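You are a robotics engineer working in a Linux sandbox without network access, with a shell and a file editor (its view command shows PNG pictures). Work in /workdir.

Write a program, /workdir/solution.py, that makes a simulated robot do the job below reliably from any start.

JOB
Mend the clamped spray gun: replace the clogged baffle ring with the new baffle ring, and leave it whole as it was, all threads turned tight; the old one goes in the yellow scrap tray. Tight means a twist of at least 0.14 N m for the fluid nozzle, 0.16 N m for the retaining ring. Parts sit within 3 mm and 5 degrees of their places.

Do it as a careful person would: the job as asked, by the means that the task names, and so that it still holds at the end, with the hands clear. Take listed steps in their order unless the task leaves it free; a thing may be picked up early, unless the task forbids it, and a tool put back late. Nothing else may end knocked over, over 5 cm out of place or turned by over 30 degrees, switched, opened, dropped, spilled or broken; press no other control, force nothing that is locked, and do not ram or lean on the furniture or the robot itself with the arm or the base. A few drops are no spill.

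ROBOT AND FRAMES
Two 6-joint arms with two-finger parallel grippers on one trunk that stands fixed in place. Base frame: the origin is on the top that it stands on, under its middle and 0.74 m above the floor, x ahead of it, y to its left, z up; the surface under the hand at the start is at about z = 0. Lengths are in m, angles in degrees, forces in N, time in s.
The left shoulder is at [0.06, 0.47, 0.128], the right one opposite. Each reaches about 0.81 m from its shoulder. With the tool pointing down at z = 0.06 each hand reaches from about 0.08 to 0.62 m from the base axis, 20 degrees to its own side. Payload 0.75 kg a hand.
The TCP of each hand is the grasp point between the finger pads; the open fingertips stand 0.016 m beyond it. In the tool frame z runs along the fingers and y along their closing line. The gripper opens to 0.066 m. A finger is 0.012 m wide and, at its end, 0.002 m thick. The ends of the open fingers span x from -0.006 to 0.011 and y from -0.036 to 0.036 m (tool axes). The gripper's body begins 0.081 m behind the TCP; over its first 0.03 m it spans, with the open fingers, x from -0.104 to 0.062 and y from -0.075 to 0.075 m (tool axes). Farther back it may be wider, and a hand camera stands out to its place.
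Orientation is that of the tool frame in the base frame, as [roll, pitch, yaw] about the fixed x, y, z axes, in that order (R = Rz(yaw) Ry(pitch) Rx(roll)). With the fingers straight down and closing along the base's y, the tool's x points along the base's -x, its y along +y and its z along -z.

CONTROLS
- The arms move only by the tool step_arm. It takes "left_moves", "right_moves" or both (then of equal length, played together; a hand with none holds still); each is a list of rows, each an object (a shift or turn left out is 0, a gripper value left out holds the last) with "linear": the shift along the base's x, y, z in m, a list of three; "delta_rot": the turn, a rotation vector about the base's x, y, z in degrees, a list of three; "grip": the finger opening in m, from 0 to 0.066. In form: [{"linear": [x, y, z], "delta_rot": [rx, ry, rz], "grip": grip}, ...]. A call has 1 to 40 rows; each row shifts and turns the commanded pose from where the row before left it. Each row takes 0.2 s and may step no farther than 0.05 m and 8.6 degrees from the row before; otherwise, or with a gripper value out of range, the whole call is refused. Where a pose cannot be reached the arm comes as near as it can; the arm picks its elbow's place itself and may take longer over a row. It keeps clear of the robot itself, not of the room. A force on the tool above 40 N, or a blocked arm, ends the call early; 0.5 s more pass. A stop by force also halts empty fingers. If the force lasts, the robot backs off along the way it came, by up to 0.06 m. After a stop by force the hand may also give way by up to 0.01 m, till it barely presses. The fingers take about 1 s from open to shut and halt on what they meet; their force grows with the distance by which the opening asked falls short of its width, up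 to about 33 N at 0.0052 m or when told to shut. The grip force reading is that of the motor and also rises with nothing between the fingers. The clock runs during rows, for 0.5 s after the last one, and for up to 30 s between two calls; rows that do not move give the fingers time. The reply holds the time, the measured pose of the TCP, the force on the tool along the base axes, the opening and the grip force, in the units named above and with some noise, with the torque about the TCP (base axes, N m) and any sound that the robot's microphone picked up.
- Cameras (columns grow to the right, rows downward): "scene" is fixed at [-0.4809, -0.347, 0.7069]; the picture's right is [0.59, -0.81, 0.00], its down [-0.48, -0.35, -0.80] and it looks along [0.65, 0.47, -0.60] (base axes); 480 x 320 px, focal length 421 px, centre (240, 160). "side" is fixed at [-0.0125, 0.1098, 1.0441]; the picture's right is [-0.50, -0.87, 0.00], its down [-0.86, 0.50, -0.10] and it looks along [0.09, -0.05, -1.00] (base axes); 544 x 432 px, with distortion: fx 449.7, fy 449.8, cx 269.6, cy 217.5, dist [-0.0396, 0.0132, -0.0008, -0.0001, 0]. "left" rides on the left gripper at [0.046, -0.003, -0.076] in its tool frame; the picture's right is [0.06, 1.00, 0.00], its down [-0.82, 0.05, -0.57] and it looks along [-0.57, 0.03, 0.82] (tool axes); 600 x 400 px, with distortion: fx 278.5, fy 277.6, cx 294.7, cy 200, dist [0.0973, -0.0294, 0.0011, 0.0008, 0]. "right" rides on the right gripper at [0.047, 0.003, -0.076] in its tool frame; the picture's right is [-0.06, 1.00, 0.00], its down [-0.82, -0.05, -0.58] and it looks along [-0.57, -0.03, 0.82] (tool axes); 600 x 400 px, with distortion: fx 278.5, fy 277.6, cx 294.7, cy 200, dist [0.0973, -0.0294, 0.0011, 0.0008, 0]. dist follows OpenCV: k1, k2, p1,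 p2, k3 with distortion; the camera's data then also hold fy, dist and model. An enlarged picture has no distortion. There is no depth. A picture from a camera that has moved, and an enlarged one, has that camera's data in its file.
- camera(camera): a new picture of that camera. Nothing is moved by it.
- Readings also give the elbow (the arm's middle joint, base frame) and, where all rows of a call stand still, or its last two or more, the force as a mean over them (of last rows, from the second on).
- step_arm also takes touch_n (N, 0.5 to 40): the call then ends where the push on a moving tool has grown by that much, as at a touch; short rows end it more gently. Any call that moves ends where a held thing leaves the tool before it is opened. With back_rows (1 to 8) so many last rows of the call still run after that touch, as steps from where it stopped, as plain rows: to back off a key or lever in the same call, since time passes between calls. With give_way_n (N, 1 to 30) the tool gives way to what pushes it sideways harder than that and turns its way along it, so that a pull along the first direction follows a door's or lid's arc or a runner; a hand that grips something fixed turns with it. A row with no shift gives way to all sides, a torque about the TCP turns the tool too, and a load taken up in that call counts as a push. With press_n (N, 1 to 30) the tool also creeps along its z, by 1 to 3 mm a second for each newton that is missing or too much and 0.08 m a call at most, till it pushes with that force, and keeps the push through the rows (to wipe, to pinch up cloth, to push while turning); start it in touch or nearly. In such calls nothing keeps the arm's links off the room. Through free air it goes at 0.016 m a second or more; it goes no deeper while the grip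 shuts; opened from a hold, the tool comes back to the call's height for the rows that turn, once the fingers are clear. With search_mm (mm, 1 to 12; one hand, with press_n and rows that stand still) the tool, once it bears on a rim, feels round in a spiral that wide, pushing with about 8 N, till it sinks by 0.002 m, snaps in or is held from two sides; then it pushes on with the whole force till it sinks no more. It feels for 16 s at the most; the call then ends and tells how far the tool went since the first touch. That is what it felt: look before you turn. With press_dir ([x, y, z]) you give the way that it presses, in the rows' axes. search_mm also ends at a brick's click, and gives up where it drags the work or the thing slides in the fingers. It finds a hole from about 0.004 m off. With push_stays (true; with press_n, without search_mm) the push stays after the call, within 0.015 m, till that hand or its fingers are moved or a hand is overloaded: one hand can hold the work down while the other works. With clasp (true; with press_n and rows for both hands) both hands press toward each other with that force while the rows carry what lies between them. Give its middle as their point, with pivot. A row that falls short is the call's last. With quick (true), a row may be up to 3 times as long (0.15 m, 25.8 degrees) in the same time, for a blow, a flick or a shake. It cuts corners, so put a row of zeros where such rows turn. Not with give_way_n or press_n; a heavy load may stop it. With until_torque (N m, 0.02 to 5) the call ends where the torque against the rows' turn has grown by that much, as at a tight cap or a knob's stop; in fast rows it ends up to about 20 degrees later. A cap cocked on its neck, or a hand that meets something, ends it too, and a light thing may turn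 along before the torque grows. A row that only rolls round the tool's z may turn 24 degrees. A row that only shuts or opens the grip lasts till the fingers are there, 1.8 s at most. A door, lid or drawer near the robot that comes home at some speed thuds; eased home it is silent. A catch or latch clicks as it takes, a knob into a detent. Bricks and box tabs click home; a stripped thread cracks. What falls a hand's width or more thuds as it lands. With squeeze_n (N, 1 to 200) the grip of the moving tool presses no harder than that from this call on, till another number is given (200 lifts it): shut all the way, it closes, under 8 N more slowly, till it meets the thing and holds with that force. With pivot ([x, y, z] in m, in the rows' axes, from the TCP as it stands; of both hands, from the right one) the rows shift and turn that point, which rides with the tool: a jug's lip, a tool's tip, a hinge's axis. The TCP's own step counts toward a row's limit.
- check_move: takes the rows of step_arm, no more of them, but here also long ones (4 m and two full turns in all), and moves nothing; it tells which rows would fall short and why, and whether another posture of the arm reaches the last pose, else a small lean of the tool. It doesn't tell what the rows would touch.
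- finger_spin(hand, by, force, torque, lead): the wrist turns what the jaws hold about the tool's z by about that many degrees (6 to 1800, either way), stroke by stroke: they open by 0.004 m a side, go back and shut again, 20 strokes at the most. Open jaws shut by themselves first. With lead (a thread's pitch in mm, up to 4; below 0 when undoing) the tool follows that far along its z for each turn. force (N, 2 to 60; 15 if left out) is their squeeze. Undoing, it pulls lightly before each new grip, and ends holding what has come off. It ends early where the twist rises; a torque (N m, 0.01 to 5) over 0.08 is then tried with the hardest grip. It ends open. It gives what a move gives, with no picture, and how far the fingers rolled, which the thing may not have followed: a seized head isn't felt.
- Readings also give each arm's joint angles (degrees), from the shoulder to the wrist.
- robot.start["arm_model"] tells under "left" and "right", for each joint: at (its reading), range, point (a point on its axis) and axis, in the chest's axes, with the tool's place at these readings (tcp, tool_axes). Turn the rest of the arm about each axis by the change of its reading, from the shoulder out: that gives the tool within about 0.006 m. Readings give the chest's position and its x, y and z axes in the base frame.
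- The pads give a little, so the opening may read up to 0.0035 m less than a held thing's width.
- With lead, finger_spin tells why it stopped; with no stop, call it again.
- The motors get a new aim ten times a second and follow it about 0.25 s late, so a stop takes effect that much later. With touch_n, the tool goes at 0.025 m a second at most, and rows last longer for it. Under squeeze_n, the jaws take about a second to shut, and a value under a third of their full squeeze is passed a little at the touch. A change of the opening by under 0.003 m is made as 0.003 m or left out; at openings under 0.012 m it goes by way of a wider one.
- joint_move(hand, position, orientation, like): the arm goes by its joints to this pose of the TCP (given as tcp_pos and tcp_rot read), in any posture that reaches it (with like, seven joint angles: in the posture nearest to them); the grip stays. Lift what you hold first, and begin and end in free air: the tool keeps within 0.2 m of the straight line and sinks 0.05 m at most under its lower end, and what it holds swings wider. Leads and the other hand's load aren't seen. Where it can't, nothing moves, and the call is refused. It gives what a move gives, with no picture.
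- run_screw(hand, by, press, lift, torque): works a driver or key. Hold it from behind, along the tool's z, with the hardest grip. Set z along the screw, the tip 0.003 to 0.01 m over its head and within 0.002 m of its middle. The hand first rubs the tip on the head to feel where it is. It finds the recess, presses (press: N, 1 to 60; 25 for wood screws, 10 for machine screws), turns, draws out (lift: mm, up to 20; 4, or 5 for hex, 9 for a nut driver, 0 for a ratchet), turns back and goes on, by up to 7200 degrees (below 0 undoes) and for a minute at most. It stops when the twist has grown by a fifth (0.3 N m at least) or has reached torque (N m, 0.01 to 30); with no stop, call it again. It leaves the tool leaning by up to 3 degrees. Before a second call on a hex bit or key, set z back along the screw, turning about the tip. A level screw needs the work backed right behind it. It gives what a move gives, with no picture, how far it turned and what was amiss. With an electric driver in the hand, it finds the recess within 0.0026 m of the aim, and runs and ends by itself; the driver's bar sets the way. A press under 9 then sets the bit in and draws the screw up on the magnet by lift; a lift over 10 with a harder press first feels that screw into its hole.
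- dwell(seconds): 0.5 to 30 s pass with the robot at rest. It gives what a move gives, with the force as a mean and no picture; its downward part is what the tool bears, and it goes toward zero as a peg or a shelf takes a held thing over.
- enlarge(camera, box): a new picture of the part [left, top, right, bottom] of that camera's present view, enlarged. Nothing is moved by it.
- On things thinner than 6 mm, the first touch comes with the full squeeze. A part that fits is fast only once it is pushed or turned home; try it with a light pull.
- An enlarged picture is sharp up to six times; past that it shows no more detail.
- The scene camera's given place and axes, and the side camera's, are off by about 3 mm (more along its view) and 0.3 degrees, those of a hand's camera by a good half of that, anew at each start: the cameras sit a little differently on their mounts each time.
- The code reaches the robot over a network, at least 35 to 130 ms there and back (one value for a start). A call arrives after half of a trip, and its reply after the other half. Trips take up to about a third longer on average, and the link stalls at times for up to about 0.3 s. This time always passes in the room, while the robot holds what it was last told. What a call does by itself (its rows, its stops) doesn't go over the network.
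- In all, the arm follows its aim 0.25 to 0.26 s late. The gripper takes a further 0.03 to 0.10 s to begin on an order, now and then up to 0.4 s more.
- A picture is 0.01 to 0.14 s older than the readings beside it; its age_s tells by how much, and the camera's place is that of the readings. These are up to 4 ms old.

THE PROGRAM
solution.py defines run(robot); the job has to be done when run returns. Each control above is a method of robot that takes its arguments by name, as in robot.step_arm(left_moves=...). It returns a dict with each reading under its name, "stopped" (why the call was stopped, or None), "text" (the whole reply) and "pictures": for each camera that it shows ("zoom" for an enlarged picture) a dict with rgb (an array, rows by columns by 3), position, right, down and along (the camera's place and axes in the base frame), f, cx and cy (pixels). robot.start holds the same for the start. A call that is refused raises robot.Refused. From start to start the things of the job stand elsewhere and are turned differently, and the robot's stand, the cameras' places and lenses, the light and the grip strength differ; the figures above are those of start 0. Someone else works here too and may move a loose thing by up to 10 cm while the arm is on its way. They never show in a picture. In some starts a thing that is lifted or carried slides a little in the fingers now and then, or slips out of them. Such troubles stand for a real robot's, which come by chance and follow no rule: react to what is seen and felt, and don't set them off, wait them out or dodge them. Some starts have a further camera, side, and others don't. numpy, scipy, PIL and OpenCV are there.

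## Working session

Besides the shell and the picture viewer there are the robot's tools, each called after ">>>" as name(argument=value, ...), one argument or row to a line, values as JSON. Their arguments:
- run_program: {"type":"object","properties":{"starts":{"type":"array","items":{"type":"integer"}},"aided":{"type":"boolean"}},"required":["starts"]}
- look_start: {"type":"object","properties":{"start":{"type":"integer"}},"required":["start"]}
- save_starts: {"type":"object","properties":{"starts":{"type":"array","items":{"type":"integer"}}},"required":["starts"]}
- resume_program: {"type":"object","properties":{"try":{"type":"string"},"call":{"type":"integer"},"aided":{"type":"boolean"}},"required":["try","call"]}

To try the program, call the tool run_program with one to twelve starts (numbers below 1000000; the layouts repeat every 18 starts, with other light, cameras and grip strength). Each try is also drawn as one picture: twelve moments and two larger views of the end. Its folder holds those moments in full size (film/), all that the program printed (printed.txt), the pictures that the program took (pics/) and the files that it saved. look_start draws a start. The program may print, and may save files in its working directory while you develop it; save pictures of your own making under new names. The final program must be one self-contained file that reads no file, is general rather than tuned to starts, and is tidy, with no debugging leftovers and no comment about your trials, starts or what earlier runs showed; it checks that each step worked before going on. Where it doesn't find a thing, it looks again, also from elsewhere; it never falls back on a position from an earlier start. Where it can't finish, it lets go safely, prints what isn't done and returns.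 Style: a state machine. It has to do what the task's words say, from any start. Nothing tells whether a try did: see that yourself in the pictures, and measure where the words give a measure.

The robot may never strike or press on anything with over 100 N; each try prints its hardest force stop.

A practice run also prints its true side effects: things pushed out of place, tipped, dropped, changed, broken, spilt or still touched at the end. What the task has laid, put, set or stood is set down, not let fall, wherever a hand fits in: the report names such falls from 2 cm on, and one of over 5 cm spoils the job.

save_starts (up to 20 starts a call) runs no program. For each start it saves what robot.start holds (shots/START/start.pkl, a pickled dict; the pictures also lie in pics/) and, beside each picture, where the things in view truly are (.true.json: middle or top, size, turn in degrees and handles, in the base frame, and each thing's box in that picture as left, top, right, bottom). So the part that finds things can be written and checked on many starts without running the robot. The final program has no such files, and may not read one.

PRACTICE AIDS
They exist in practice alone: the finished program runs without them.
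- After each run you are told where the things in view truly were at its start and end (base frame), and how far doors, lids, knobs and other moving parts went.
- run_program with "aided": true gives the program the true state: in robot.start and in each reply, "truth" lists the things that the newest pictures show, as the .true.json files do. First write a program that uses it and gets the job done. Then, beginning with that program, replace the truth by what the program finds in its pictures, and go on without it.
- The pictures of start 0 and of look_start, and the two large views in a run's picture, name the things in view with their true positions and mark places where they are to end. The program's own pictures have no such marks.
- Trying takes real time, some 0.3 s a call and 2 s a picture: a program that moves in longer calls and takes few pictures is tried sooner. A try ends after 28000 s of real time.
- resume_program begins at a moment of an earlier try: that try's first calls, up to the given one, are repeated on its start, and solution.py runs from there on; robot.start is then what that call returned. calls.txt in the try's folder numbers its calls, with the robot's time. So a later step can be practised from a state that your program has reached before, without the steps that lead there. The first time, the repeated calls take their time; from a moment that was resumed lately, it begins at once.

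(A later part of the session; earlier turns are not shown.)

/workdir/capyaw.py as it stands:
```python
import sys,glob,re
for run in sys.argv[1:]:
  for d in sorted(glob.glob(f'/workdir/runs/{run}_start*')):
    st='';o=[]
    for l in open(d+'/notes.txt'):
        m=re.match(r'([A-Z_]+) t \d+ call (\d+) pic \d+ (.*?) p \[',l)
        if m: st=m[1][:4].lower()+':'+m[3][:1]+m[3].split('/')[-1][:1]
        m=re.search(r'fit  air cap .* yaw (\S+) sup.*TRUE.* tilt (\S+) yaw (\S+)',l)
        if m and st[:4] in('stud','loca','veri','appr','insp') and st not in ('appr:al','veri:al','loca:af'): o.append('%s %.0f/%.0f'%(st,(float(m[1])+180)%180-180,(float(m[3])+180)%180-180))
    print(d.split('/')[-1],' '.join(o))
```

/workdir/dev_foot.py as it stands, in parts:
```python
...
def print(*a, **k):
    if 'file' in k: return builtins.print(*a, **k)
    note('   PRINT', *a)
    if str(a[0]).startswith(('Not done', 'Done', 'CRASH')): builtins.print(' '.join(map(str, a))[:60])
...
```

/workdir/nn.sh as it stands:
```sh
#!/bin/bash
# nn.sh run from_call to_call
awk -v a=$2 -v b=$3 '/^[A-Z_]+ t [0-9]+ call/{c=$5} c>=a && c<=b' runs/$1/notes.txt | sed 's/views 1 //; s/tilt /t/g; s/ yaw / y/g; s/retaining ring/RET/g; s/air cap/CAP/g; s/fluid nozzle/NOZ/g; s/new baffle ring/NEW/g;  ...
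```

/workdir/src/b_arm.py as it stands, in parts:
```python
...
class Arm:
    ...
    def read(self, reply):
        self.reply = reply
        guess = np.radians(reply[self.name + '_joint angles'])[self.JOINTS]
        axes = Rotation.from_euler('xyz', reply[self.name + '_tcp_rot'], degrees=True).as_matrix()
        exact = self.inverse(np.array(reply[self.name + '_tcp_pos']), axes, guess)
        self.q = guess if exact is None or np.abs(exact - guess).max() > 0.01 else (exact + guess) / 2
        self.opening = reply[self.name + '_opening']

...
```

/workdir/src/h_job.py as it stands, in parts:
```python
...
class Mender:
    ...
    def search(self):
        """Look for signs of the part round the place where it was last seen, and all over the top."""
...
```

```bash
cd /workdir && python3 sm.py 024
```

```text
024_start2 OK 847.1 619 F13 .21/.29/.29 .14/.28/.32 |  
024_start4 OK 3564.4 2855 F16 .30/.20/.27 .27/.20/.33 .02/.26/.26 .16/.35/.26 .24/.26/.35 .25/.21/.32 .05/.30/.23 .06/.36/.20 .06/.23/.29 .28/.19/.37 .06/.09/.75 | verify@343 The NOZ does not sit right yet.; tighten@378 The NOZ jams above its seat.; verify@574 The NOZ does not sit right yet.; tighten@613 The NOZ jams above its seat.; verify@803 The NOZ does not sit right yet.; verify@834 The NOZ does not sit right yet.; tighten@866 The NOZ jams above its seat. ...20 more
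024_start6 OK 2077.6 1525 F15 .22/.23/.30 .17/.32/.32 .16/.29/.72 .18/.28/.46 .23/.33/.82 .22/.31/.51 | search@476 RET/fitted; inspect@610 The CAP has turned.; verify@682 The CAP does not sit right yet.; inspect@832 The CAP has turned.; verify@912 The CAP does not sit right yet.; inspect@1069 The CAP has turned.; verify@1136 The CAP does not sit right yet. ...2 more
024_start9 OK 832.7 621 F15 .15/.35/.23 .23/.32/.40 | lower@303 NEW stuck 5.6 
024_start11 OK 819.0 597 F14 .17/.26/.30 .27/.33/.78 | lower@435 CAP stuck 6.9 
024_start13 FAIL 1771.8 1281 F18 .14/.26/.29 .25/.29/.81 .26/.33/.78 .16/.31/.65 | inspect@577 The CAP has turned.; verify@644 The CAP does not sit right yet.; inspect@792 The CAP has turned.; verify@861 The CAP does not sit right yet.; inspect@1008 The CAP has turned.; verify@1080 The CAP does not sit right yet.; search@1119 RET/fitted ...11 more
024_start14 OK 965.3 700 F12 .04/.02/.06 .18/.32/.26 .23/.32/.33 | tighten@362 NOZ is not where it was expected; verify@510 The CAP does not sit right yet. 
024_start15 FAIL 649.1 462 F21  | pick@125 CAP has moved; lower@300 NEW stuck 2.5; lower@317 NEW stuck 2.1; lower@331 NEW stuck 2.2; lower@349 NEW stuck 2.4; lower@362 NEW stuck 2.5; lower@387 NEW stuck 2.3 ...4 more
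```

```bash
cd /workdir && for s in 4 15 6; do ./nn.sh 024_start$s 55 82 | grep -v mv | head -14; done; ./nn.sh 024_start4 325 345 | grep -v settle; grep -n "def study" -A22 src_v1/h_job.py
```

```text
STUDY t 73 call 55 pic 25 RET/laid aside p [203.9 265.4 268.7] y-3
 fit RET [183. 39.6 123.3] t0.2 y0.0 sup 0.65 pic 26 TRUE [179. 40.] z 124 t0 y-90.0
 fit CAP [183.1 39.8 139.2] t0.8 y-89.0 sup 0.62 pic 26 TRUE [179. 40.] z 140 t0 y-90.0
 fit RET [182.3 39.5 123.2] t0.2 y-0.0 sup 0.58 pic 27 TRUE [179. 40.] z 124 t0 y-90.0
 fit CAP [182.2 39.2 139. ] t0.5 y-89.9 sup 0.65 pic 27 TRUE [179. 40.] z 140 t0 y-90.0
 fit RET [182.7 40. 124. ] t0.0 y0.0 sup 0.58 pic 28 TRUE [179. 40.] z 124 t0 y-90.0
 fit CAP [182.6 40.2 139.8] t0.5 y-89.1 sup 0.59 pic 28 TRUE [179. 40.] z 140 t0 y-90.0
BEGIN_STEP t 104 call 61 pic 28 RET/laid aside p [182.8 38.9 196.4] y146
LOCATE t 104 call 61 pic 28 RET/laid aside p [182.8 38.9 196.4] y146
 fit RET [183. 40.1 124.4] t0.4 y-89.1 sup 0.54 pic 29 TRUE [179. 40.] z 124 t0 y-90.0
UNSCREW t 106 call 63 pic 29 RET/laid aside p [182.9 39.4 175. ] y128
 settle 2 [-0.1 -0.1 0.1] [0.3 0.1 0. ] 
 fit RET [182.9 39.8 125.9] t0.2 y-89.1 sup 0.60 pic 30 TRUE [179. 40.] z 126 t0 y-140.0
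 settle 4 [-0.2 0.3 0. ] [0.2 -0.1 0.4] 
STUDY t 71 call 55 pic 25 RET/laid aside p [202.5 271.8 270.4] y2
 fit RET [176.6 39.5 122.9] t0.6 y0.0 sup 0.61 pic 26 TRUE [179. 40.] z 124 t0 y-90.0
 fit CAP [176.6 39.8 139.2] t1.1 y88.8 sup 0.64 pic 26 TRUE [179. 40.] z 140 t0 y-90.0
 fit RET [175.7 39.9 123.8] t0.2 y-0.0 sup 0.50 pic 27 TRUE [179. 40.] z 124 t0 y-90.0
 fit CAP [175.5 39.9 140. ] t0.5 y89.0 sup 0.61 pic 27 TRUE [179. 40.] z 140 t0 y-90.0
 fit RET [176.7 40.2 123. ] t0.9 y0.0 sup 0.58 pic 28 TRUE [179. 40.] z 124 t0 y-90.0
 fit CAP [176.4 40.2 139.2] t1.1 y-89.1 sup 0.59 pic 28 TRUE [179. 40.] z 140 t0 y-90.0
BEGIN_STEP t 102 call 61 pic 28 RET/laid aside p [177. 38.8 197.2] y145
LOCATE t 102 call 61 pic 28 RET/laid aside p [177. 38.8 197.2] y145
 fit RET [176.2 40.2 124. ] t0.3 y89.0 sup 0.58 pic 29 TRUE [179. 40.] z 124 t0 y-90.0
UNSCREW t 103 call 63 pic 29 RET/laid aside p [176.7 39.5 177.7] y127
 settle 1 [0. 0.4 1. ] [0.1 0.1 0.4] 
 fit RET [176.5 40.2 125.7] t0.3 y89.0 sup 0.51 pic 30 TRUE [179. 40.] z 126 t0 y-141.0
 settle 4 [0. 0.4 -0. ] [0. -0.1 0.2] 
STUDY t 73 call 55 pic 25 RET/laid aside p [189.5 262.4 270.3] y1
 fit RET [178.2 35.7 123.1] t0.3 y-0.0 sup 0.60 pic 26 TRUE [179. 40.] z 124 t0 y-90.0
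 fit CAP [178.2 35.7 139.4] t0.5 y-89.0 sup 0.62 pic 26 TRUE [179. 40.] z 140 t0 y-90.0
 fit RET [177.6 35.1 123.4] t0.5 y0.0 sup 0.59 pic 27 TRUE [179. 40.] z 124 t0 y-90.0
 fit CAP [177.9 34.9 139.3] t0.7 y89.2 sup 0.64 pic 27 TRUE [179. 40.] z 140 t0 y-90.0
 fit RET [177.4 35.7 123.1] t0.2 y0.0 sup 0.55 pic 28 TRUE [179. 40.] z 124 t0 y-90.0
 fit CAP [177.3 36. 139.1] t1.3 y-89.9 sup 0.59 pic 28 TRUE [179. 40.] z 140 t0 y-90.0
BEGIN_STEP t 106 call 61 pic 28 RET/laid aside p [176.9 34.2 195.7] y145
LOCATE t 106 call 61 pic 28 RET/laid aside p [176.9 34.2 195.7] y145
 fit RET [177. 35.6 123.4] t0.6 y-89.9 sup 0.54 pic 29 TRUE [179. 40.] z 124 t0 y-90.0
UNSCREW t 108 call 63 pic 29 RET/laid aside p [177.3 34.6 179.9] y127
 settle 1 [0.1 0.1 -0.2] [0.2 -0.1 0.3] 
 fit RET [176.7 35.9 124.7] t0.6 y-89.9 sup 0.45 pic 30 TRUE [179. 40.] z 126 t0 y-140.0
 settle 9 [-0.6 0.3 -0.7] [0.1 0.1 0. ] 
LOWER t 488 call 326 pic 74 NOZ/fitted p [181.9 40.1 178. ] y-75
 mv miss [-0.6 0.3 1.7] F [0.5, -3.1, 2.2] open 18.7
 mv miss [0.2 0.4 -2.6] F [1.2, -6.7, 2.8] open 18.7
 mv miss [0.8 0.4 -0.2] F [0.4, 2.1, -0.1] open 18.7
 mv miss [0.6 -0.2 0.5] F [0.5, -3.0, 10.1] open 18.7
 mv miss [0.7 0. 2.1] F [0.8, -0.5, 8.0] open 18.7
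VERIFY t 506 call 343 pic 74 NOZ/fitted p [183. 40. 194.8] y-75
 fit NOZ [183.1 40. 129.1] t0.2 y-150.0 sup 0.81 pic 75 TRUE [179. 40.] z 128 t0 y74.0
 PRINT The NOZ does not sit right yet.
PICK t 506 call 344 pic 75 NOZ/fitted p [183. 40. 194.8] y-75
 fit NOZ [183. 39.6 128.6] t0.3 y-150.0 sup 0.83 pic 76 TRUE [179. 40.] z 128 t0 y74.0
 mv miss [-1.1 0.9 2.3] F [0.6, -1.9, 2.9] open 35.9
 mv miss [-0. 0.4 -0.9] F [0.2, 0.6, -5.3] open 18.7
 mv miss [-0. 0.5 1.8] F [1.7, -2.1, -1.5] open 18.7
237:    def study(self):
238-        """Measure the whole nose from three sides, so that it can be put together as it was."""
239-        rings, caps, self.horns = [], [], 0.0
240-        for roll in (100, -20, -140):
241-            position = self.bench.nose + 0.075 * UP
242-            self.go(position, pointing_down(self.arm.bearing(position) + roll))
243-            view = self.arm.look_closely(self.seat(CAP).middle, 0.036)
244-            rings.append(best_fit([self.seat(RETAINER)], [view], 0.008, 0.005, 3, 0.4))
245-            caps.append(best_fit([self.seat(CAP)], [view], 0.008, 0.005, 3, 0.4))
246-        rings, caps, self.horns = list(filter(None, rings)), list(filter(None, caps)), None
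247-        if len(rings) < 2 or len(caps) < 2:
248-            raise Setback('the nose of the gun cannot be made out')
249-        self.bench.nose = np.median([s.foot - s.shape.seat * UP for s in rings + caps], axis=0)
250-        self.horns = caps[0].yaw + np.median([wrap(cap.yaw - caps[0].yaw, CAP.period) for cap in caps])
251-        self.setbacks = 0
252-        return self.begin_step
253-
254-    def begin_step(self):
255-        if not self.steps:
256-            return self.finish
257-        self.use(self.right if self.goal == SCRAPPED else self.left)
258-        self.seen = self.bench.places.get(self.part) if self.goal == FITTED else self.seat(self.part)
259-        return self.locate if self.seen else self.search
```

```bash
cd /workdir && grep -n "def follow_gun" -A8 src_v1/g_bench.py; grep -n "def verify" -A28 src_v1/h_job.py;  grep -n "def check_mount" -A22 src_v1/h_job.py; ./nn.sh 024_start4 296 325 | grep -v "settle\|mv"; ./nn.sh 024_start4 344 400 | grep -v "settle\|mv"| cut -c1-150
```

```text
64:    def follow_gun(self, sighting):
65-        """The vice can creep on the top, so each sighting of something on the gun tells anew where that is."""
66-        if self.on_gun(sighting):
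67-            self.nose = at(sighting.foot, self.nose[2])
68-
69-    def off_board(self, points):
70-        """How far outside the board's outline these points are; below zero within it."""
71-        local = ((points - self.board.foot) * [1, 1, 0] @ self.board.axes)[..., :2]
72-        return np.maximum(BOARD_LOW * MM - local, local - BOARD_HIGH * MM).max(-1)
403:    def verify(self):
404-        """See that the part sits where it was set down."""
405-        self.sight_part(self.seen)
406-        if self.goal != FITTED:
407-            self.bench.places[self.part] = self.seen
408-            if self.goal == SCRAPPED:
409-                self.tray = find_tray(self.look_at(self.seen.foot))
410-                if self.tray is not None and np.linalg.norm(self.seen.foot - self.tray) > 0.045:
411-                    raise Setback('the %s is not in the tray' % self.part.name)
412-            return self.step_done()
413-        seat = self.seat(self.part)
414-        off = self.seen.foot - seat.foot
415-        askew = abs(wrap(self.seen.yaw - seat.yaw, self.part.period)) if len(self.part.marks) else 0.0
416-        if not self.bench.on_gun(self.seen) or off[2] > self.part.thread + 1.8 * MM or self.seen.tilt > 3.5 or askew > 3:
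417-            print('The %s does not sit right yet.' % self.part.name)
418-            self.setbacks += 1
419-            return self.pick if self.setbacks <= MOST_SETBACKS else self.give_up
420-        return self.tighten if self.part.pitch else self.step_done()
421-
422-    def tighten(self):
423-        """Screw the part on stroke by stroke, in small turns near its seat, till the twist is well over tight."""
424-        arm, part, twists, idle = self.arm, self.part, [0.0] * 8, 0.05
425-        arm.move(self.screwing_pose(STROKE / 2, HOVER))
426-        for _ in range(8):
427-            self.take(*self.screwing_pose(STROKE / 2))
428-            arm.shift(-1.5 * MM * UP, 0.002)
429-            gap, turned = self.seen.foot[2] - self.seat(part).foot[2], 0
430-            while turned < STROKE:
431-                near = gap - part.pitch * turned / 360 < 0.8 * MM or twists[-1] - idle > 0.5 * part.tight
VERIFY t 446 call 296 pic 68 NEW/fitted p [181.9 40.2 183.1] y-78
 fit NEW [182.2 39.9 130.9] t0.2 y90.9 sup 0.92 pic 69 TRUE [179. 40.] z 130 t0 y46.0
BEGIN_STEP t 446 call 297 pic 69 NOZ/fitted p [181.9 40.2 183.1] y-78
LOCATE t 446 call 297 pic 69 NOZ/fitted p [181.9 40.2 183.1] y-78
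 fit NOZ [191.2 206.1 12.7] t0.4 y75.0 sup 0.91 pic 70 TRUE [186. 207.] z 13 t0 y-60.0
PICK t 450 call 299 pic 70 NOZ/fitted p [191.2 207. 83.1] y-40
 fit NOZ [191.7 206.2 13.8] t0.1 y75.0 sup 0.87 pic 71 TRUE [186. 207.] z 13 t0 y-60.0
LIFT t 475 call 317 pic 71 NOZ/fitted p [190.9 208. 52.3] y150
 fit NOZ [191.1 209.4 36.8] t1.2 y74.9 sup 0.81 pic 72 TRUE [186. 210.] z 36 t1 y-61.0
CARRY t 477 call 319 pic 72 NOZ/fitted p [190.8 209.2 70.2] y150
CHECK_MOUNT t 477 call 319 pic 72 NOZ/fitted p [190.8 209.2 70.2] y150
 fit gun throat [182.4 39.9 118.9] t0.7 y-0.0 sup 0.48 pic 73 
APPROACH t 484 call 321 pic 73 NOZ/fitted p [190.7 19. 221.3] y-75
 fit NOZ [183.6 40.1 149.4] t0.4 y-150.0 sup 0.85 pic 74 TRUE [180. 40.] z 149 t1 y74.0
PICK t 506 call 344 pic 75 NOZ/fitted p [183. 40. 194.8] y-75
 fit NOZ [183. 39.6 128.6] t0.3 y-150.0 sup 0.83 pic 76 TRUE [179. 40.] z 128 t0 y74.0
LIFT t 520 call 359 pic 76 NOZ/fitted p [182.3 40.8 168.9] y-70
 fit NOZ [182.4 40.8 145.2] t0.3 y-150.0 sup 0.78 pic 77 TRUE [179. 41.] z 144 t1 y74.0
CARRY t 522 call 361 pic 77 NOZ/fitted p [182.2 41.3 178.5] y-70
CHECK_MOUNT t 522 call 361 pic 77 NOZ/fitted p [182.2 41.3 178.5] y-70
 fit gun throat [183. 40. 119.5] t0.2 y0.0 sup 0.45 pic 78 
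APPROACH t 524 call 363 pic 78 NOZ/fitted p [191.6 17.7 218.7] y-70
 fit NOZ [183.5 40.8 149.9] t0.3 y-150.0 sup 0.83 pic 79 TRUE [180. 41.] z 149 t1 y74.0
LOWER t 529 call 369 pic 79 NOZ/fitted p [182.4 40.2 180.4] y-70
VERIFY t 540 call 377 pic 79 NOZ/fitted p [182.2 40.7 197.8] y-70
 fit NOZ [182.5 40.2 128.8] t0.1 y-150.0 sup 0.79 pic 80 TRUE [179. 40.] z 128 t0 y74.0
TIGHTEN t 540 call 378 pic 80 NOZ/fitted p [182.2 40.7 197.8] y-70
0.04 0.04 0.04 0.05 0.05 0.02 0.01 0.04 fit NOZ [182.9 39.7 127.6] t0.2 y-150.0 sup 0.86 pic 81 TRUE [179. 40.] z 127 t0 y118.0
0.05 0.06 0.05 -0.00 0.05 0.02 0.01 0.05 fit NOZ [183.2 39.5 126.7] t0.1 y-150.0 sup 0.84 pic 82 TRUE [179. 40.] z 126 t0 y162.0
-0.01 0.04 0.06 0.04 0.01 0.05 0.02 0.02 fit NOZ [183.1 39.5 125.9] t0.2 y-150.0 sup 0.85 pic 83 TRUE [179. 40.] z 125 t0 y-153.0
0.02 0.06 0.03 0.24 0.27 0.22 0.30 0.20 0.27 fit NOZ [182.9 39.9 125.6] t0.2 y-89.1 sup 0.76 pic 84 TRUE [179. 40.] z 125 t0 y44.0
 PRINT The NOZ jams above its seat.
```

```bash
cd /workdir && ./nn.sh 024_start15 270 332 | grep -v "settle"
```

```text
BEGIN_STEP t 402 call 278 pic 65 NEW/fitted p [130.1 -159.2 240.8] y-45
LOCATE t 407 call 279 pic 65 NEW/fitted p [199.8 270.8 269.3] y0
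 fit NEW [81.1 282.1 10.3] t41.8 y153.3 sup 0.97 pic 66 TRUE [80. 283.] z -3 t41 y-31.0
PICK t 412 call 281 pic 66 NEW/fitted p [63.9 275. 60.9] y-35
 fit NEW [81.4 281.5 11.2] t41.9 y153.1 sup 0.97 pic 67 TRUE [80. 283.] z -3 t41 y-31.0
 mv miss [1.5 0.6 1. ] F [-0.2, -1.4, 3.0] open 47.8
 mv miss [-0.3 0.3 -0.2] F [1.0, 0.7, -5.1] open 30.0
 mv miss [0.3 -0.3 0.1] F [-1.4, 0.4, -5.1] open 30.0
LIFT t 424 call 292 pic 67 NEW/fitted p [74. 279.7 34.7] y-35
 mv miss [-0.4 -0.3 -0.9] F [-1.0, 1.7, -4.7] open 30.0
 fit NEW [81.4 281.3 35.7] t42.5 y152.8 sup 0.80 pic 68 TRUE [80. 283.] z 22 t42 y-32.0
CARRY t 426 call 294 pic 68 NEW/fitted p [73.7 279.3 53.8] y-35
CHECK_MOUNT t 426 call 294 pic 68 NEW/fitted p [73.7 279.3 53.8] y-35
 fit gun head [176.8 40.2 119.7] t0.5 y0.0 sup 0.79 pic 69 
APPROACH t 433 call 296 pic 69 NEW/fitted p [242.1 77.8 178.8] y29
 fit NEW [176. 38.4 149.2] t0.8 y-136.0 sup 0.75 pic 70 TRUE [178. 39.] z 148 t1 y44.0
LOWER t 437 call 300 pic 70 NEW/fitted p [182.7 44.9 157.4] y29
 mv miss [-0.1 -0.4 0.5] F [-1.9, 1.8, 0.8] open 30.0
 mv miss [-0.4 -0.2 0.1] F [1.3, -2.4, 4.0] open 30.0
 mv miss [-0.5 -0.3 1.6] F [1.2, -4.9, 4.5] open 30.0
 mv miss [-0.4 -0.2 2.9] F [4.1, -3.9, 10.7] open 30.0
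 PRINT Setback: the NEW does not go down: it stays 2.5 mm high
RECOVER t 447 call 310 pic 70 NEW/fitted p [183.3 44.6 149.8] y29
 mv miss [-1.1 1.8 -2. ] F [-1.7, 0.6, -3.4] open 30.0
CARRY t 449 call 311 pic 70 NEW/fitted p [182.2 46.4 182.8] y30
CHECK_MOUNT t 449 call 311 pic 70 NEW/fitted p [182.2 46.4 182.8] y30
 fit gun head [176.4 40.1 120.1] t0.3 y-0.0 sup 0.77 pic 71 
APPROACH t 454 call 313 pic 71 NEW/fitted p [242.6 80.3 180. ] y29
 fit NEW [176.5 41. 145.8] t0.8 y-136.0 sup 0.77 pic 72 TRUE [179. 42.] z 144 t1 y44.0
LOWER t 458 call 317 pic 72 NEW/fitted p [182.4 44.4 157.8] y29
 mv miss [0.2 0.4 1.5] F [0.9, -0.8, 2.8] open 30.0
 mv miss [0.9 -2.4 2. ] F [-2.7, 5.3, 0.0] open 30.0
 mv miss [-0.2 0.2 0.9] F [0.4, -4.4, 2.8] open 30.0
 mv miss [-0. -0.1 2.6] F [-1.0, 3.6, 1.7] open 30.0
 PRINT Setback: the NEW does not go down: it stays 2.1 mm high
RECOVER t 465 call 324 pic 72 NEW/fitted p [183.4 44.5 149.8] y29
 mv miss [-1.1 0.1 0.5] F [-0.3, 0.9, -4.1] open 30.0
CARRY t 468 call 325 pic 72 NEW/fitted p [182.3 44.6 185.3] y29
CHECK_MOUNT t 468 call 325 pic 72 NEW/fitted p [182.3 44.6 185.3] y29
 fit gun head [176.9 39.5 120.6] t0.4 y0.0 sup 0.78 pic 73 
APPROACH t 472 call 327 pic 73 NEW/fitted p [243.3 76.9 179.5] y29
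 fit NEW [177.8 38.4 148.3] t0.7 y-135.9 sup 0.80 pic 74 TRUE [180. 39.] z 147 t0 y44.0
LOWER t 476 call 331 pic 74 NEW/fitted p [184.6 43.6 159. ] y29
 mv miss [0.4 -0.6 0.1] F [0.0, -0.1, 1.9] open 30.0
 mv miss [-0.4 0.3 1.3] F [1.3, -0.8, 1.9] open 30.0
 mv miss [-0.4 0.3 1.5] F [0.3, -2.2, 1.9] open 30.0
 mv miss [-0.2 0.1 2.7] F [0.2, -0.9, 6.1] open 30.0
 PRINT Setback: the NEW does not go down: it stays 2.2 mm high
```

```bash
cd /workdir && cat > zb.py <<'EOF'
import sys,glob,re,numpy as np
SEAT={'retaining ring':124,'air cap':140,'fluid nozzle':125,'new baffle ring':130,'clogged baffle ring':130,'gun head':120,'gun throat':120}
rows=[]
for run in sys.argv[1:]:
  for d in sorted(glob.glob(f'/workdir/runs/{run}_start*')):
    try: L=open(d+'/notes.txt').read().split('\n')
    except: continue
    st=goal=''; R={}
    for l in L:
        m=re.match(r'([A-Z_]+) t (\d+) call (\d+) pic \d+ (.*?) p \[',l)
        if m: st=m[1]; goal=m[4]
        m=re.search(r'fit +([a-z ]+?) \[ *(\S+) +(\S+) +([\d.]+) *\] tilt (\S+) yaw (\S+)',l)
        if m and m[1] in SEAT and 112<float(m[4])<146:
            n=m[1]; z=float(m[4])-SEAT[n]; k=None; s=n.split()[0][:3] if not n.startswith('gun') else n[4:7]
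            if st=='STUDY': R.setdefault('study',[]).append(z)
            elif st=='LOCATE' and 'fitted' not in goal: R.setdefault('L'+s,[z])
            elif st=='CHECK_MOUNT': R.setdefault('M'+s,[z])
            elif st=='VERIFY': R.setdefault('V'+s,[z])
            elif st=='TIGHTEN': R['T'+s]=[z]
    if 'study' in R:
        z0=np.median(R['study']); rows.append({k:np.median(v)-(z0 if k!='study' else 0) for k,v in R.items()})
K=['study','Lret','Lair','Lflu','Lclo','Mhea','Vnew','Mthr','Vflu','Tflu','Mflu','Vair','Mair','Vret','Tret']
A=np.array([[r.get(k,np.nan) for k in K] for r in rows]); print(len(A),'   '.join(K))
np.set_printoptions(precision=1,suppress=True,linewidth=200,formatter={'float':lambda x:'%6.1f'%x})
for f in (np.nanmean,np.nanstd,np.nanmin,np.nanmax): print(f(A,axis=0))
for a,b in (('Tflu','Lflu'),('Vflu','Lflu'),('Tret','Lret'),('Vret','Lret'),('Vair','Lair'),('Vnew','Mhea'),('Vnew','Lflu'),('Vnew','Lair')):
    x=A[:,K.index(a)]-A[:,K.index(b)]; print(a,b,'%.1f %.2f %.1f %.1f'%(np.nanmean(x),np.nanstd(x),np.nanmin(x),np.nanmax(x)))
EOF
python3 zb.py 024; python3 zb.py 022 021 020
```

```text
8 study   Lret   Lair   Lflu   Lclo   Mhea   Vnew   Mthr   Vflu   Tflu   Mflu   Vair   Mair   Vret   Tret
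[  -0.5    0.2    0.0    0.4    0.9    0.4    0.8   -0.5    3.6    0.5    0.5    0.5    0.4    4.8    0.4]
[   0.3    0.6    0.6    0.2    0.2    0.6    0.4    1.7    0.5    0.4    0.4    0.6    0.5    0.4    0.5]
[  -0.8   -0.7   -1.0    0.0    0.6   -0.5    0.3   -3.8    3.3    0.0   -0.2   -0.2   -0.3    4.3   -0.3]
[   0.0    1.2    1.0    0.7    1.2    1.5    1.7    2.3    4.8    1.2    1.3    1.7    1.2    5.8    1.2]
Tflu Lflu 0.1 0.32 -0.3 0.6
Vflu Lflu 3.2 0.46 2.7 4.2
Tret Lret 0.2 0.27 0.0 0.8
Vret Lret 4.6 0.27 4.2 5.0
Vair Lair 0.3 0.34 -0.1 0.9
Vnew Mhea 0.4 0.24 0.2 0.9
Vnew Lflu 0.4 0.36 -0.3 1.0
Vnew Lair 0.7 0.42 0.1 1.5
17 study   Lret   Lair   Lflu   Lclo   Mhea   Vnew   Mthr   Vflu   Tflu   Mflu   Vair   Mair   Vret   Tret
[  -0.2   -0.2   -0.4   -0.2    0.6    nan    0.9    nan    3.6    0.4    nan    0.4    nan    4.8    0.2]
[   0.7    0.2    0.7    0.8    0.5    nan    0.3    nan    0.2    0.3    nan    0.3    nan    0.2    0.3]
[  -1.3   -0.5   -2.6   -2.5   -0.9    nan    0.5    nan    3.1   -0.1    nan   -0.2    nan    4.5   -0.3]
[   1.3    0.2    0.3    0.5    1.1    nan    1.5    nan    4.1    1.0    nan    1.0    nan    5.1    0.5]
Tflu Lflu 0.7 1.07 -0.3 3.5
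Vflu Lflu 3.9 1.00 2.7 6.1
Tret Lret 0.4 0.26 -0.1 0.8
Vret Lret 5.0 0.28 4.6 5.5
Vair Lair 0.9 0.91 0.2 3.6
Vnew Mhea nan nan nan nan
Vnew Lflu 1.2 0.92 0.2 3.4
Vnew Lair 1.4 0.80 0.4 3.7/workdir/zb.py:25: RuntimeWarning: Mean of empty slice
  for f in (np.nanmean,np.nanstd,np.nanmin,np.nanmax): print(f(A,axis=0))
numpy/lib/_nanfunctions_impl.py:2015: RuntimeWarning: Degrees of freedom <= 0 for slice.
  var = nanvar(a, axis=axis, dtype=dtype, out=out, ddof=ddof,
/workdir/zb.py:25: RuntimeWarning: All-NaN slice encountered
  for f in (np.nanmean,np.nanstd,np.nanmin,np.nanmax): print(f(A,axis=0))
/workdir/zb.py:27: RuntimeWarning: Mean of empty slice
  x=A[:,K.index(a)]-A[:,K.index(b)]; print(a,b,'%.1f %.2f %.1f %.1f'%(np.nanmean(x),np.nanstd(x),np.nanmin(x),np.nanmax(x)))
/workdir/zb.py:27: RuntimeWarning: All-NaN slice encountered
  x=A[:,K.index(a)]-A[:,K.index(b)]; print(a,b,'%.1f %.2f %.1f %.1f'%(np.nanmean(x),np.nanstd(x),np.nanmin(x),np.nanmax(x)))
```

```bash
cd /workdir && for s in 6 13; do echo == $s; grep -E "^[A-Z_]+ t|fit +air cap|PRINT" runs/024_start$s/notes.txt | awk '/^[A-Z_]+ t/{st=$1;c=$5;next} st~/STUDY|INSPECT|VERIFY|CHECK_MOUNT|APPROACH/ && ($0~/z 14[01]/ || $0~/PRINT/){print st,c,$0}' | sed -E 's/ +fit +air cap \[.*\] tilt/ t/; s/views.*TRUE.*yaw/T/; s/ sup [0-9.]+//; s/ +/ /g' | cut -c1-60 | paste - - - | head -22; done; python3 capyaw.py 024
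```

```text
== 6
STUDY 55 t 0.5 yaw -89.0 T -90.0	STUDY 55 t 0.7 yaw 89.2 T -90.0	STUDY 55 t 1.3 yaw -89.9 T -90.0
VERIFY 473 t 0.4 yaw -88.8 T -88.0	CHECK_MOUNT 516 t 0.4 yaw -88.0 T -88.0	INSPECT 610 t 0.7 yaw -84.0 T -85.0
INSPECT 610 t 0.9 yaw -85.2 T -85.0	INSPECT 610 t 0.9 yaw -85.0 T -85.0	INSPECT 610 PRINT The air cap has turned.
VERIFY 682 t 0.5 yaw -82.9 T -83.0	VERIFY 682 PRINT The air cap does not sit right yet.	VERIFY 712 t 0.7 yaw -88.9 T -88.0
CHECK_MOUNT 726 t 0.5 yaw -88.1 T -88.0	INSPECT 832 t 0.2 yaw -87.0 T -86.0	INSPECT 832 t 0.7 yaw -86.0 T -86.0
INSPECT 832 t 1.1 yaw -84.9 T -86.0	INSPECT 832 PRINT The air cap has turned.	VERIFY 912 t 0.5 yaw -84.9 T -84.0
VERIFY 912 PRINT The air cap does not sit right yet.	VERIFY 949 t 0.4 yaw -89.0 T -89.0	CHECK_MOUNT 965 t 0.2 yaw -89.0 T -89.0
INSPECT 1069 t 0.6 yaw -87.0 T -85.0	INSPECT 1069 t 0.6 yaw -85.9 T -85.0	INSPECT 1069 t 0.8 yaw -84.9 T -85.0
INSPECT 1069 PRINT The air cap has turned.	VERIFY 1136 t 2.2 yaw -85.9 T -85.0	VERIFY 1136 PRINT The air cap does not sit right yet.
VERIFY 1171 t 0.6 yaw -89.8 T -89.0	CHECK_MOUNT 1190 t 0.3 yaw -89.0 T -89.0	INSPECT 1292 t 0.3 yaw -87.0 T -85.0
INSPECT 1292 t 0.9 yaw -85.0 T -85.0	INSPECT 1292 t 0.9 yaw -86.0 T -85.0	INSPECT 1292 PRINT The air cap has turned.
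VERIFY 1369 t 1.9 yaw -81.9 T -81.0	VERIFY 1369 PRINT The air cap does not sit right yet.	VERIFY 1404 t 0.7 yaw -89.9 T -89.0
CHECK_MOUNT 1420 t 0.4 yaw 90.0 T -89.0	INSPECT 1518 t 0.5 yaw -85.0 T -87.0	INSPECT 1518 t 0.8 yaw -86.9 T -87.0
INSPECT 1518 t 0.7 yaw -86.9 T -87.0		
== 13
STUDY 55 t 0.5 yaw -88.0 T -90.0	STUDY 55 t 0.9 yaw -89.1 T -90.0	STUDY 55 t 0.6 yaw -88.9 T -90.0
VERIFY 453 t 0.3 yaw -87.0 T -87.0	CHECK_MOUNT 475 t 0.2 yaw -86.1 T -87.0	INSPECT 577 t 0.9 yaw -84.0 T -86.0
INSPECT 577 t 0.7 yaw -85.1 T -86.0	INSPECT 577 t 1.1 yaw -86.9 T -86.0	INSPECT 577 PRINT The air cap has turned.
VERIFY 644 t 0.3 yaw -84.9 T -86.0	VERIFY 644 PRINT The air cap does not sit right yet.	VERIFY 676 t 0.3 yaw -88.0 T -89.0
CHECK_MOUNT 691 t 0.2 yaw -88.9 T -89.0	INSPECT 792 t 1.0 yaw -84.0 T -86.0	INSPECT 792 t 0.7 yaw -85.1 T -86.0
INSPECT 792 t 1.0 yaw -84.0 T -86.0	INSPECT 792 PRINT The air cap has turned.	VERIFY 861 t 0.2 yaw -84.9 T -85.0
VERIFY 861 PRINT The air cap does not sit right yet.	VERIFY 896 t 0.3 yaw -87.9 T -89.0	CHECK_MOUNT 912 t 0.1 yaw -88.1 T -89.0
INSPECT 1008 t 1.2 yaw -84.0 T -85.0	INSPECT 1008 t 0.8 yaw -85.1 T -85.0	INSPECT 1008 t 0.9 yaw -86.9 T -85.0
INSPECT 1008 PRINT The air cap has turned.	VERIFY 1080 t 0.3 yaw -81.9 T -83.0	VERIFY 1080 PRINT The air cap does not sit right yet.
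VERIFY 1116 t 0.5 yaw -89.0 T -90.0	CHECK_MOUNT 1156 t 0.4 yaw -89.9 T -90.0	CHECK_MOUNT 1174 t 0.1 yaw 74.9 T -104.0
CHECK_MOUNT 1189 t 0.3 yaw 78.0 T -101.0	CHECK_MOUNT 1198 t 0.6 yaw 79.1 T -101.0	CHECK_MOUNT 1217 t 0.4 yaw 81.0 T -100.0
CHECK_MOUNT 1258 PRINT Setback: the left arm was stopped: st		
024_start11 stud:rl -90/-90 stud:rl -90/-90 stud:rl -90/-90 loca:al -89/-88 appr:af -90/-90 appr:af -90/-90 veri:af -90/-90 insp: -92/-92 insp: -92/-92 insp: -92/-92
024_start13 stud:rl -88/-90 stud:rl -89/-90 stud:rl -89/-90 loca:al -90/-90 appr:af -90/-89 veri:af -87/-87 insp: -84/-86 insp: -85/-86 insp: -87/-86 veri:af -85/-86 appr:af -89/-89 veri:af -88/-89 insp: -84/-86 insp: -85/-86 insp: -84/-86 veri:af -85/-85 appr:af -89/-89 veri:af -88/-89 insp: -84/-85 insp: -85/-85 insp: -87/-85 veri:af -82/-83 appr:af -90/-90 veri:af -89/-90
024_start14 stud:rl -89/-90 stud:rl -91/-90 stud:rl -90/-90 loca:al -92/-91 appr:af -90/-89 veri:af -87/-86 appr:af -89/-88 veri:af -90/-89 insp: -90/-90 insp: -90/-90 insp: -89/-90
024_start15 stud:rl -91/-90 stud:rl -91/-90 stud:rl -89/-90 loca:al -91/-90 loca:al -91/-90
024_start2 stud:rl -89/-90 stud:rl -90/-90 stud:rl -89/-90 loca:al -91/-90 appr:af -90/-91 veri:af -90/-90 insp: -90/-92 insp: -91/-92 insp: -91/-92
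024_start4 stud:rl -89/-90 stud:rl -90/-90 stud:rl -89/-90 loca:al -91/-90 appr:af -90/-90 veri:af -91/-91 insp: -90/-91 insp: -91/-91 insp: -90/-91
024_start6 stud:rl -89/-90 stud:rl -91/-90 stud:rl -90/-90 loca:al -91/-90 appr:af -91/-89 veri:af -89/-88 insp: -84/-85 insp: -85/-85 insp: -85/-85 veri:af -83/-83 appr:af -90/-89 veri:af -89/-88 insp: -87/-86 insp: -86/-86 insp: -85/-86 veri:af -85/-84 appr:af -90/-89 veri:af -89/-89 insp: -87/-85 insp: -86/-85 insp: -85/-85 veri:af -86/-85 appr:af -90/-89 veri:af -90/-89 insp: -87/-85 insp: -85/-85 insp: -86/-85 veri:af -82/-81 appr:af -90/-89 veri:af -90/-89 insp: -85/-87 insp: -87/-87 insp: -87/-87
024_start9 stud:rl -89/-90 stud:rl -90/-90 stud:rl -89/-90 loca:al -89/-90 appr:af -84/-84 veri:af -89/-89 insp: -88/-89 insp: -89/-89 insp: -89/-89
```

```bash
cd /workdir && ./nn.sh 024_start13 1116 1290 | grep -v "settle\|mv" | cut -c1-120 | head -70
```

```text
VERIFY t 1506 call 1116 pic 168 CAP/fitted p [129.9 40.1 195.6] y-84
 fit CAP [130.5 39. 140.5] t0.5 y-89.0 sup 0.72 pic 169 TRUE [129. 40.] z 140 t0 y-90.0
BEGIN_STEP t 1506 call 1117 pic 169 RET/fitted p [129.9 40.1 195.6] y-84
LOCATE t 1506 call 1117 pic 169 RET/fitted p [129.9 40.1 195.6] y-84
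 fit RET None pic 170 TRUE [137. 217.] z 12 t0 y-111.0
SEARCH t 1511 call 1119 pic 170 RET/fitted p [84.8 178.5 69.7] y-140
 fit parts board [142.7 170.8 12.6] t0.0 y-6.0 sup 0.63 views 7 pic 177 
EXAMINE t 1542 call 1133 pic 177 RET/fitted p [129.2 160. 239.6] y65
 fit RET [153. 227. 12.2] t0.7 y0.0 sup 0.61 views 3 pic 180 TRUE [153. 228.] z 12 t0 y-112.0
LOCATE t 1561 call 1139 pic 180 RET/fitted p [122.2 192.6 220.4] y55
 fit RET [152.8 226.9 11.4] t0.3 y-0.0 sup 0.95 pic 181 TRUE [153. 228.] z 12 t0 y-112.0
PICK t 1576 call 1141 pic 181 RET/fitted p [154.4 226.3 68.3] y-70
 fit RET [152.6 227.1 11.7] t0.1 y-0.0 sup 0.95 pic 182 TRUE [153. 228.] z 12 t0 y-112.0
LIFT t 1590 call 1154 pic 182 RET/fitted p [153.1 227.2 37.8] y-70
 fit RET [152.3 228.9 37.3] t1.1 y-0.0 sup 0.85 pic 183 TRUE [153. 230.] z 37 t1 y-112.0
CARRY t 1592 call 1156 pic 183 RET/fitted p [152.7 228. 56.5] y-70
CHECK_MOUNT t 1592 call 1156 pic 183 RET/fitted p [152.7 228. 56.5] y-70
 fit CAP [130.5 38.8 140.4] t0.4 y-89.9 sup 0.69 pic 184 TRUE [129. 40.] z 140 t0 y-90.0
APPROACH t 1597 call 1158 pic 184 RET/fitted p [130.6 18. 244.4] y-84
 fit RET None pic 185 TRUE [129. 40.] z 166 t3 y-131.0
LOWER t 1601 call 1162 pic 185 RET/fitted p [130.2 38.7 196.6] y-85
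 PRINT Setback: the RET does not go down: it stays 17.1 mm high
RECOVER t 1613 call 1173 pic 185 RET/fitted p [129.9 38.5 164.7] y-85
CARRY t 1616 call 1174 pic 185 RET/fitted p [132.2 35.1 200.1] y-85
CHECK_MOUNT t 1616 call 1174 pic 185 RET/fitted p [132.2 35.1 200.1] y-85
 fit CAP [130.4 38.9 140.4] t0.1 y74.9 sup 0.76 pic 186 TRUE [129. 40.] z 140 t0 y-104.0
APPROACH t 1618 call 1176 pic 186 RET/fitted p [134.1 12.4 245.6] y-85
 fit RET None pic 187 TRUE [131. 38.] z 166 t1 y-131.0
LOWER t 1623 call 1182 pic 187 RET/fitted p [130.5 37.3 196.1] y-85
 PRINT Setback: the RET does not go down: it stays 17.3 mm high
RECOVER t 1631 call 1188 pic 187 RET/fitted p [130. 38.3 164.9] y-85
CARRY t 1633 call 1189 pic 187 RET/fitted p [130.9 37.5 198.1] y-85
CHECK_MOUNT t 1633 call 1189 pic 187 RET/fitted p [130.9 37.5 198.1] y-85
 fit CAP [130.2 38.9 140.3] t0.3 y78.0 sup 0.74 pic 188 TRUE [129. 40.] z 140 t0 y-101.0
APPROACH t 1635 call 1191 pic 188 RET/fitted p [133.5 14.7 244.4] y-85
 fit RET None pic 189 TRUE [129. 41.] z 163 t0 y-131.0
LOWER t 1639 call 1195 pic 189 RET/fitted p [130. 39. 194.3] y-85
 PRINT Setback: the RET does not go down: it stays 17.2 mm high
RECOVER t 1643 call 1197 pic 189 RET/fitted p [130.1 38.8 164.8] y-85
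CARRY t 1646 call 1198 pic 189 RET/fitted p [131.9 40. 197.5] y-85
CHECK_MOUNT t 1646 call 1198 pic 189 RET/fitted p [131.9 40. 197.5] y-85
 fit CAP [130.2 39. 140.2] t0.6 y79.1 sup 0.74 pic 190 TRUE [129. 40.] z 140 t1 y-101.0
APPROACH t 1648 call 1200 pic 190 RET/fitted p [132.9 16.6 243.8] y-85
 fit RET None pic 191 TRUE [128. 39.] z 165 t0 y-131.0
LOWER t 1651 call 1204 pic 191 RET/fitted p [129.7 38.2 195.2] y-85
 PRINT Setback: the RET does not go down: it stays 17.3 mm high
RECOVER t 1664 call 1216 pic 191 RET/fitted p [129.5 38.3 164.9] y-85
CARRY t 1666 call 1217 pic 191 RET/fitted p [127.6 37.7 198. ] y-85
CHECK_MOUNT t 1666 call 1217 pic 191 RET/fitted p [127.6 37.7 198. ] y-85
 fit CAP [130.4 38.7 140.5] t0.4 y81.0 sup 0.75 pic 192 TRUE [129. 40.] z 140 t0 y-100.0
APPROACH t 1668 call 1219 pic 192 RET/fitted p [129.5 14.6 245. ] y-85
 fit RET None pic 193 TRUE [129. 41.] z 163 t1 y-131.0
LOWER t 1677 call 1229 pic 193 RET/fitted p [130.4 37.2 197. ] y-85
 PRINT Setback: the RET does not go down: it stays 17.1 mm high
RECOVER t 1694 call 1246 pic 193 RET/fitted p [130.6 37.8 164.7] y-85
CARRY t 1696 call 1247 pic 193 RET/fitted p [141.2 33.2 200.7] y-84
CHECK_MOUNT t 1696 call 1247 pic 193 RET/fitted p [141.2 33.2 200.7] y-84
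 fit CAP None pic 194 TRUE [141. 36.] z 137 t29 y-99.0
FIND_PLACE t 1698 call 1249 pic 194 RET/fitted p [143.1 11.7 247.2] y-83
 fit parts board [142.6 170.9 12. ] t0.0 y-6.1 sup 0.45 views 4 pic 198 
 PRINT Setback: the place for the RET had to be sought again
RECOVER t 1720 call 1257 pic 198 RET/fitted p [130.6 158.9 241.2] y45
CARRY t 1722 call 1258 pic 198 RET/fitted p [130.7 158.6 241.6] y45
CHECK_MOUNT t 1722 call 1258 pic 198 RET/fitted p [130.7 158.6 241.6] y45
 ! 1259 stopped in row 12 (left hand): the held thing left the tool; the commanded pose is now the measured one
 PRINT Setback: the left arm was stopped: stopped in row 12 (left hand): the held thing left the tool; the commanded pos
RECOVER t 1725 call 1259 pic 198 RET/fitted p [147.6 88.1 245. ] y-13
SEARCH t 1729 call 1263 pic 198 RET/fitted p [146.8 88.2 245.5] y-12
 PRINT Setback: the RET cannot be looked for
GIVE_UP t 1764 call 1277 pic 205 RET/fitted p [131.5 158.1 241.6] y45
```

```bash
cd /workdir && ./nn.sh 024_start6 473 516 | grep -v "settle\|mv" | cut -c1-120; ./nn.sh 024_start14 360 395 | grep -v "settle\|mv" | cut -c1-140 | head -12
```

```text
VERIFY t 661 call 473 pic 84 CAP/fitted p [178.4 37.2 195.8] y-59
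 fit CAP [178.1 35.1 139.6] t0.4 y-88.8 sup 0.69 pic 85 TRUE [179. 40.] z 140 t0 y-88.0
BEGIN_STEP t 661 call 474 pic 85 RET/fitted p [178.4 37.2 195.8] y-59
LOCATE t 661 call 474 pic 85 RET/fitted p [178.4 37.2 195.8] y-59
 fit RET None pic 86 TRUE [104. 289.] z 12 t0 y-122.0
SEARCH t 666 call 476 pic 86 RET/fitted p [97.3 229.2 67.7] y-120
 fit parts board [147. 248.5 12.2] t0.0 y27.2 sup 0.64 views 7 pic 93 
EXAMINE t 698 call 490 pic 93 RET/fitted p [129.8 158.4 241.4] y64
 fit RET [104.4 283.9 11.7] t1.1 y-0.0 sup 0.41 views 3 pic 96 TRUE [104. 289.] z 12 t0 y-122.0
LOCATE t 720 call 496 pic 96 RET/fitted p [71.7 251.7 221. ] y47
 fit RET [103.6 284.2 11.2] t0.7 y0.0 sup 0.91 pic 97 TRUE [104. 289.] z 12 t0 y-122.0
PICK t 736 call 498 pic 97 RET/fitted p [106.1 283.1 67.3] y-80
 fit RET [103.3 284.5 11.7] t0.6 y0.0 sup 0.94 pic 98 TRUE [104. 289.] z 12 t0 y-122.0
LIFT t 753 call 514 pic 98 RET/fitted p [103.2 284. 36.4] y-80
 fit RET [103.7 283.1 37.1] t0.8 y-0.4 sup 0.91 pic 99 TRUE [105. 288.] z 37 t0 y-123.0
CARRY t 755 call 516 pic 99 RET/fitted p [103.7 283.3 56. ] y-80
CHECK_MOUNT t 755 call 516 pic 99 RET/fitted p [103.7 283.3 56. ] y-80
 fit CAP [178.2 34.5 140. ] t0.4 y-88.0 sup 0.72 pic 100 TRUE [179. 40.] z 140 t0 y-88.0
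VERIFY t 537 call 361 pic 74 NOZ/fitted p [181.7 41.3 193.2] y-80
 fit NOZ [180.5 40. 128.4] t0.3 y15.0 sup 0.70 pic 75 TRUE [179. 40.] z 128 t0 y-118.0
TIGHTEN t 537 call 362 pic 75 NOZ/fitted p [181.7 41.3 193.2] y-80
0.05 0.03 0.04 0.03 0.06 0.02 0.00 -0.00 fit NOZ [180.9 40.3 127.1] t0.1 y15.0 sup 0.86 pic 76 TRUE [179. 40.] z 127 t0 y-73.0
0.01 0.04 0.01 0.05 0.03 0.03 0.05 0.04 fit NOZ [180.9 40.4 126.3] t0.3 y15.0 sup 0.85 pic 77 TRUE [179. 40.] z 126 t0 y-27.0
0.02 0.02 0.06 0.03 0.03 -0.01 -0.00 0.02 0.07 0.06 -0.03 0.02 0.04 0.04 0.04 0.02 0.06 fit NOZ None pic 78 TRUE [179. 40.] z 125 
 PRINT Setback: the NOZ is not where it was expected
```

```bash
cd /workdir && cat kp.py; ls runs/024_start13/pics | wc -l;  ls runs/024_start13/pics | tail -3; ./nn.sh 024_start13 1154 1175 | grep "mv\|settle"
```

```text
from devkit import *
S = load_src(); globals().update({k: v for k, v in S.__dict__.items() if k[0] != '_'})
SH={s.name:s for s in (RETAINER,CAP,NOZZLE,NEW_BAFFLE,OLD_BAFFLE,HEAD,SOCKET)}
class FA:
    def __init__(s,k): s.k=k; s.top_colour=k['top']
    def camera_pose(s,q): return s.k['position'],s.k['axes']
def view_of(k):
    v=View(dict(rgb=cv2.imdecode(k['rgb'],1),f=k['focal'][0],fy=k['focal'][1],cx=k['centre'][0]+.5,cy=k['centre'][1]+.5,dist=k['dist']),FA(k),None); return v
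def keeps(run): return pickle.load(open(f'/workdir/runs/{run}/keep.pkl','rb'))
def desc(s): return 'None' if s is None else '%s %s tilt %.1f yaw %.1f sup %.2f' % (s.shape.name, s.foot * 1000, s.tilt, s.yaw, s.support)
def draw(v,*ss):
    im=v.rgb.copy()
    for s,col in zip(ss,((0,255,0),(255,0,255),(255,0,0))):
        if s is None: continue
        for L in (s.shape.outline,s.shape.marks):
            if len(L):
                for u in s.edges(v,L)[1]: cv2.circle(im,(int(round(u[0])),int(round(u[1]))),1,col,-1)
    return im
def sheet(ims,cols=3,w=450):
    ims=[cv2.resize(i,(w,w*2//3),interpolation=cv2.INTER_AREA) for i in ims]; ims+=[ims[0]*0]*(-len(ims)%cols)
    cv2.imwrite('/workdir/view/a.png',np.vstack([np.hstack(ims[k:k+cols]) for k in range(0,len(ims),cols)])[...,::-1])
if __name__=='__main__':
    ims=[]
    for a in sys.argv[1:]:
        run,pics=a.split(':')
        for k in keeps(run):
            if str(k['pic']) in pics.split(','):
                v=view_of(k); sh=SH[k['name']]; g=Sighting(sh,*k['guess']); ims.append(draw(v,k['fit'] and Sighting(sh,*k['fit']),g)); cv2.putText(ims[-1],'%s %d'%(run,k['pic']),(5,25),0,0.8,(255,255,0),2)
                print(run,k['pic'],v.rgb.shape,np.nanmedian(v.colours(g.world(sh.face)),0),g.painted([v]),[round(refine(c,[v],(1.2,.8,.5,.3,.2,.2),.005,6).support,2) for c in candidates([g],[v],.008,.0005,3)])
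    sheet(ims)
418
974_zoom.png
988_zoom.json
988_zoom.png
 mv miss [-0.5 0.8 -1.2] F [-0.4, -0.1, -5.5] open 40.3
 settle 0 [0.1 -0.5 -0.6] [0.1 0.1 0.1] 
 mv miss [-0.5 0.8 0.4] F [-0.1, -0.3, 3.8] open 40.3
 settle 8 [0.2 -0.4 0.3] [-0. -0.1 0.2] 
 mv miss [-0.5 0.4 2.1] F [-2.4, 8.7, 8.3] open 40.3
 mv miss [-0.5 0.3 4.7] F [-2.3, 7.8, 18.3] open 40.3
 mv miss [2.3 -3.4 0.4] F [0.4, 0.0, -3.1] open 40.3
```

```bash
cd /workdir && sed -i 's/for L in (s.shape.outline,s.shape.marks)/for L in (s.shape.from_above,s.shape.marks)/; s/(1.2,.8,.5,.3,.2,.2),.005,6)/(1.2,.8,.5,.3,.2,.2),.005,6,False)/' kp.py && python3 kp.py 024_start13:183,185,187 024_start14:77,78
```

```text
024_start13 183 (396, 600, 3) [0.32 0.36 0.46] True [0.86, 0.16, 0.13]
024_start13 185 (396, 600, 3) [0.94 1.04 1.15] True [0.15, 0.14, 0.11]
024_start13 187 (396, 600, 3) [0.82 0.9  1.  ] True [0.16, 0.16, 0.15]
024_start14 77 (396, 600, 3) [0.52 0.59 0.7 ] True [0.83, 0.23, 0.22]
024_start14 78 (396, 600, 3) [0.45 0.52 0.63] False [0.88, 0.24, 0.22]
```

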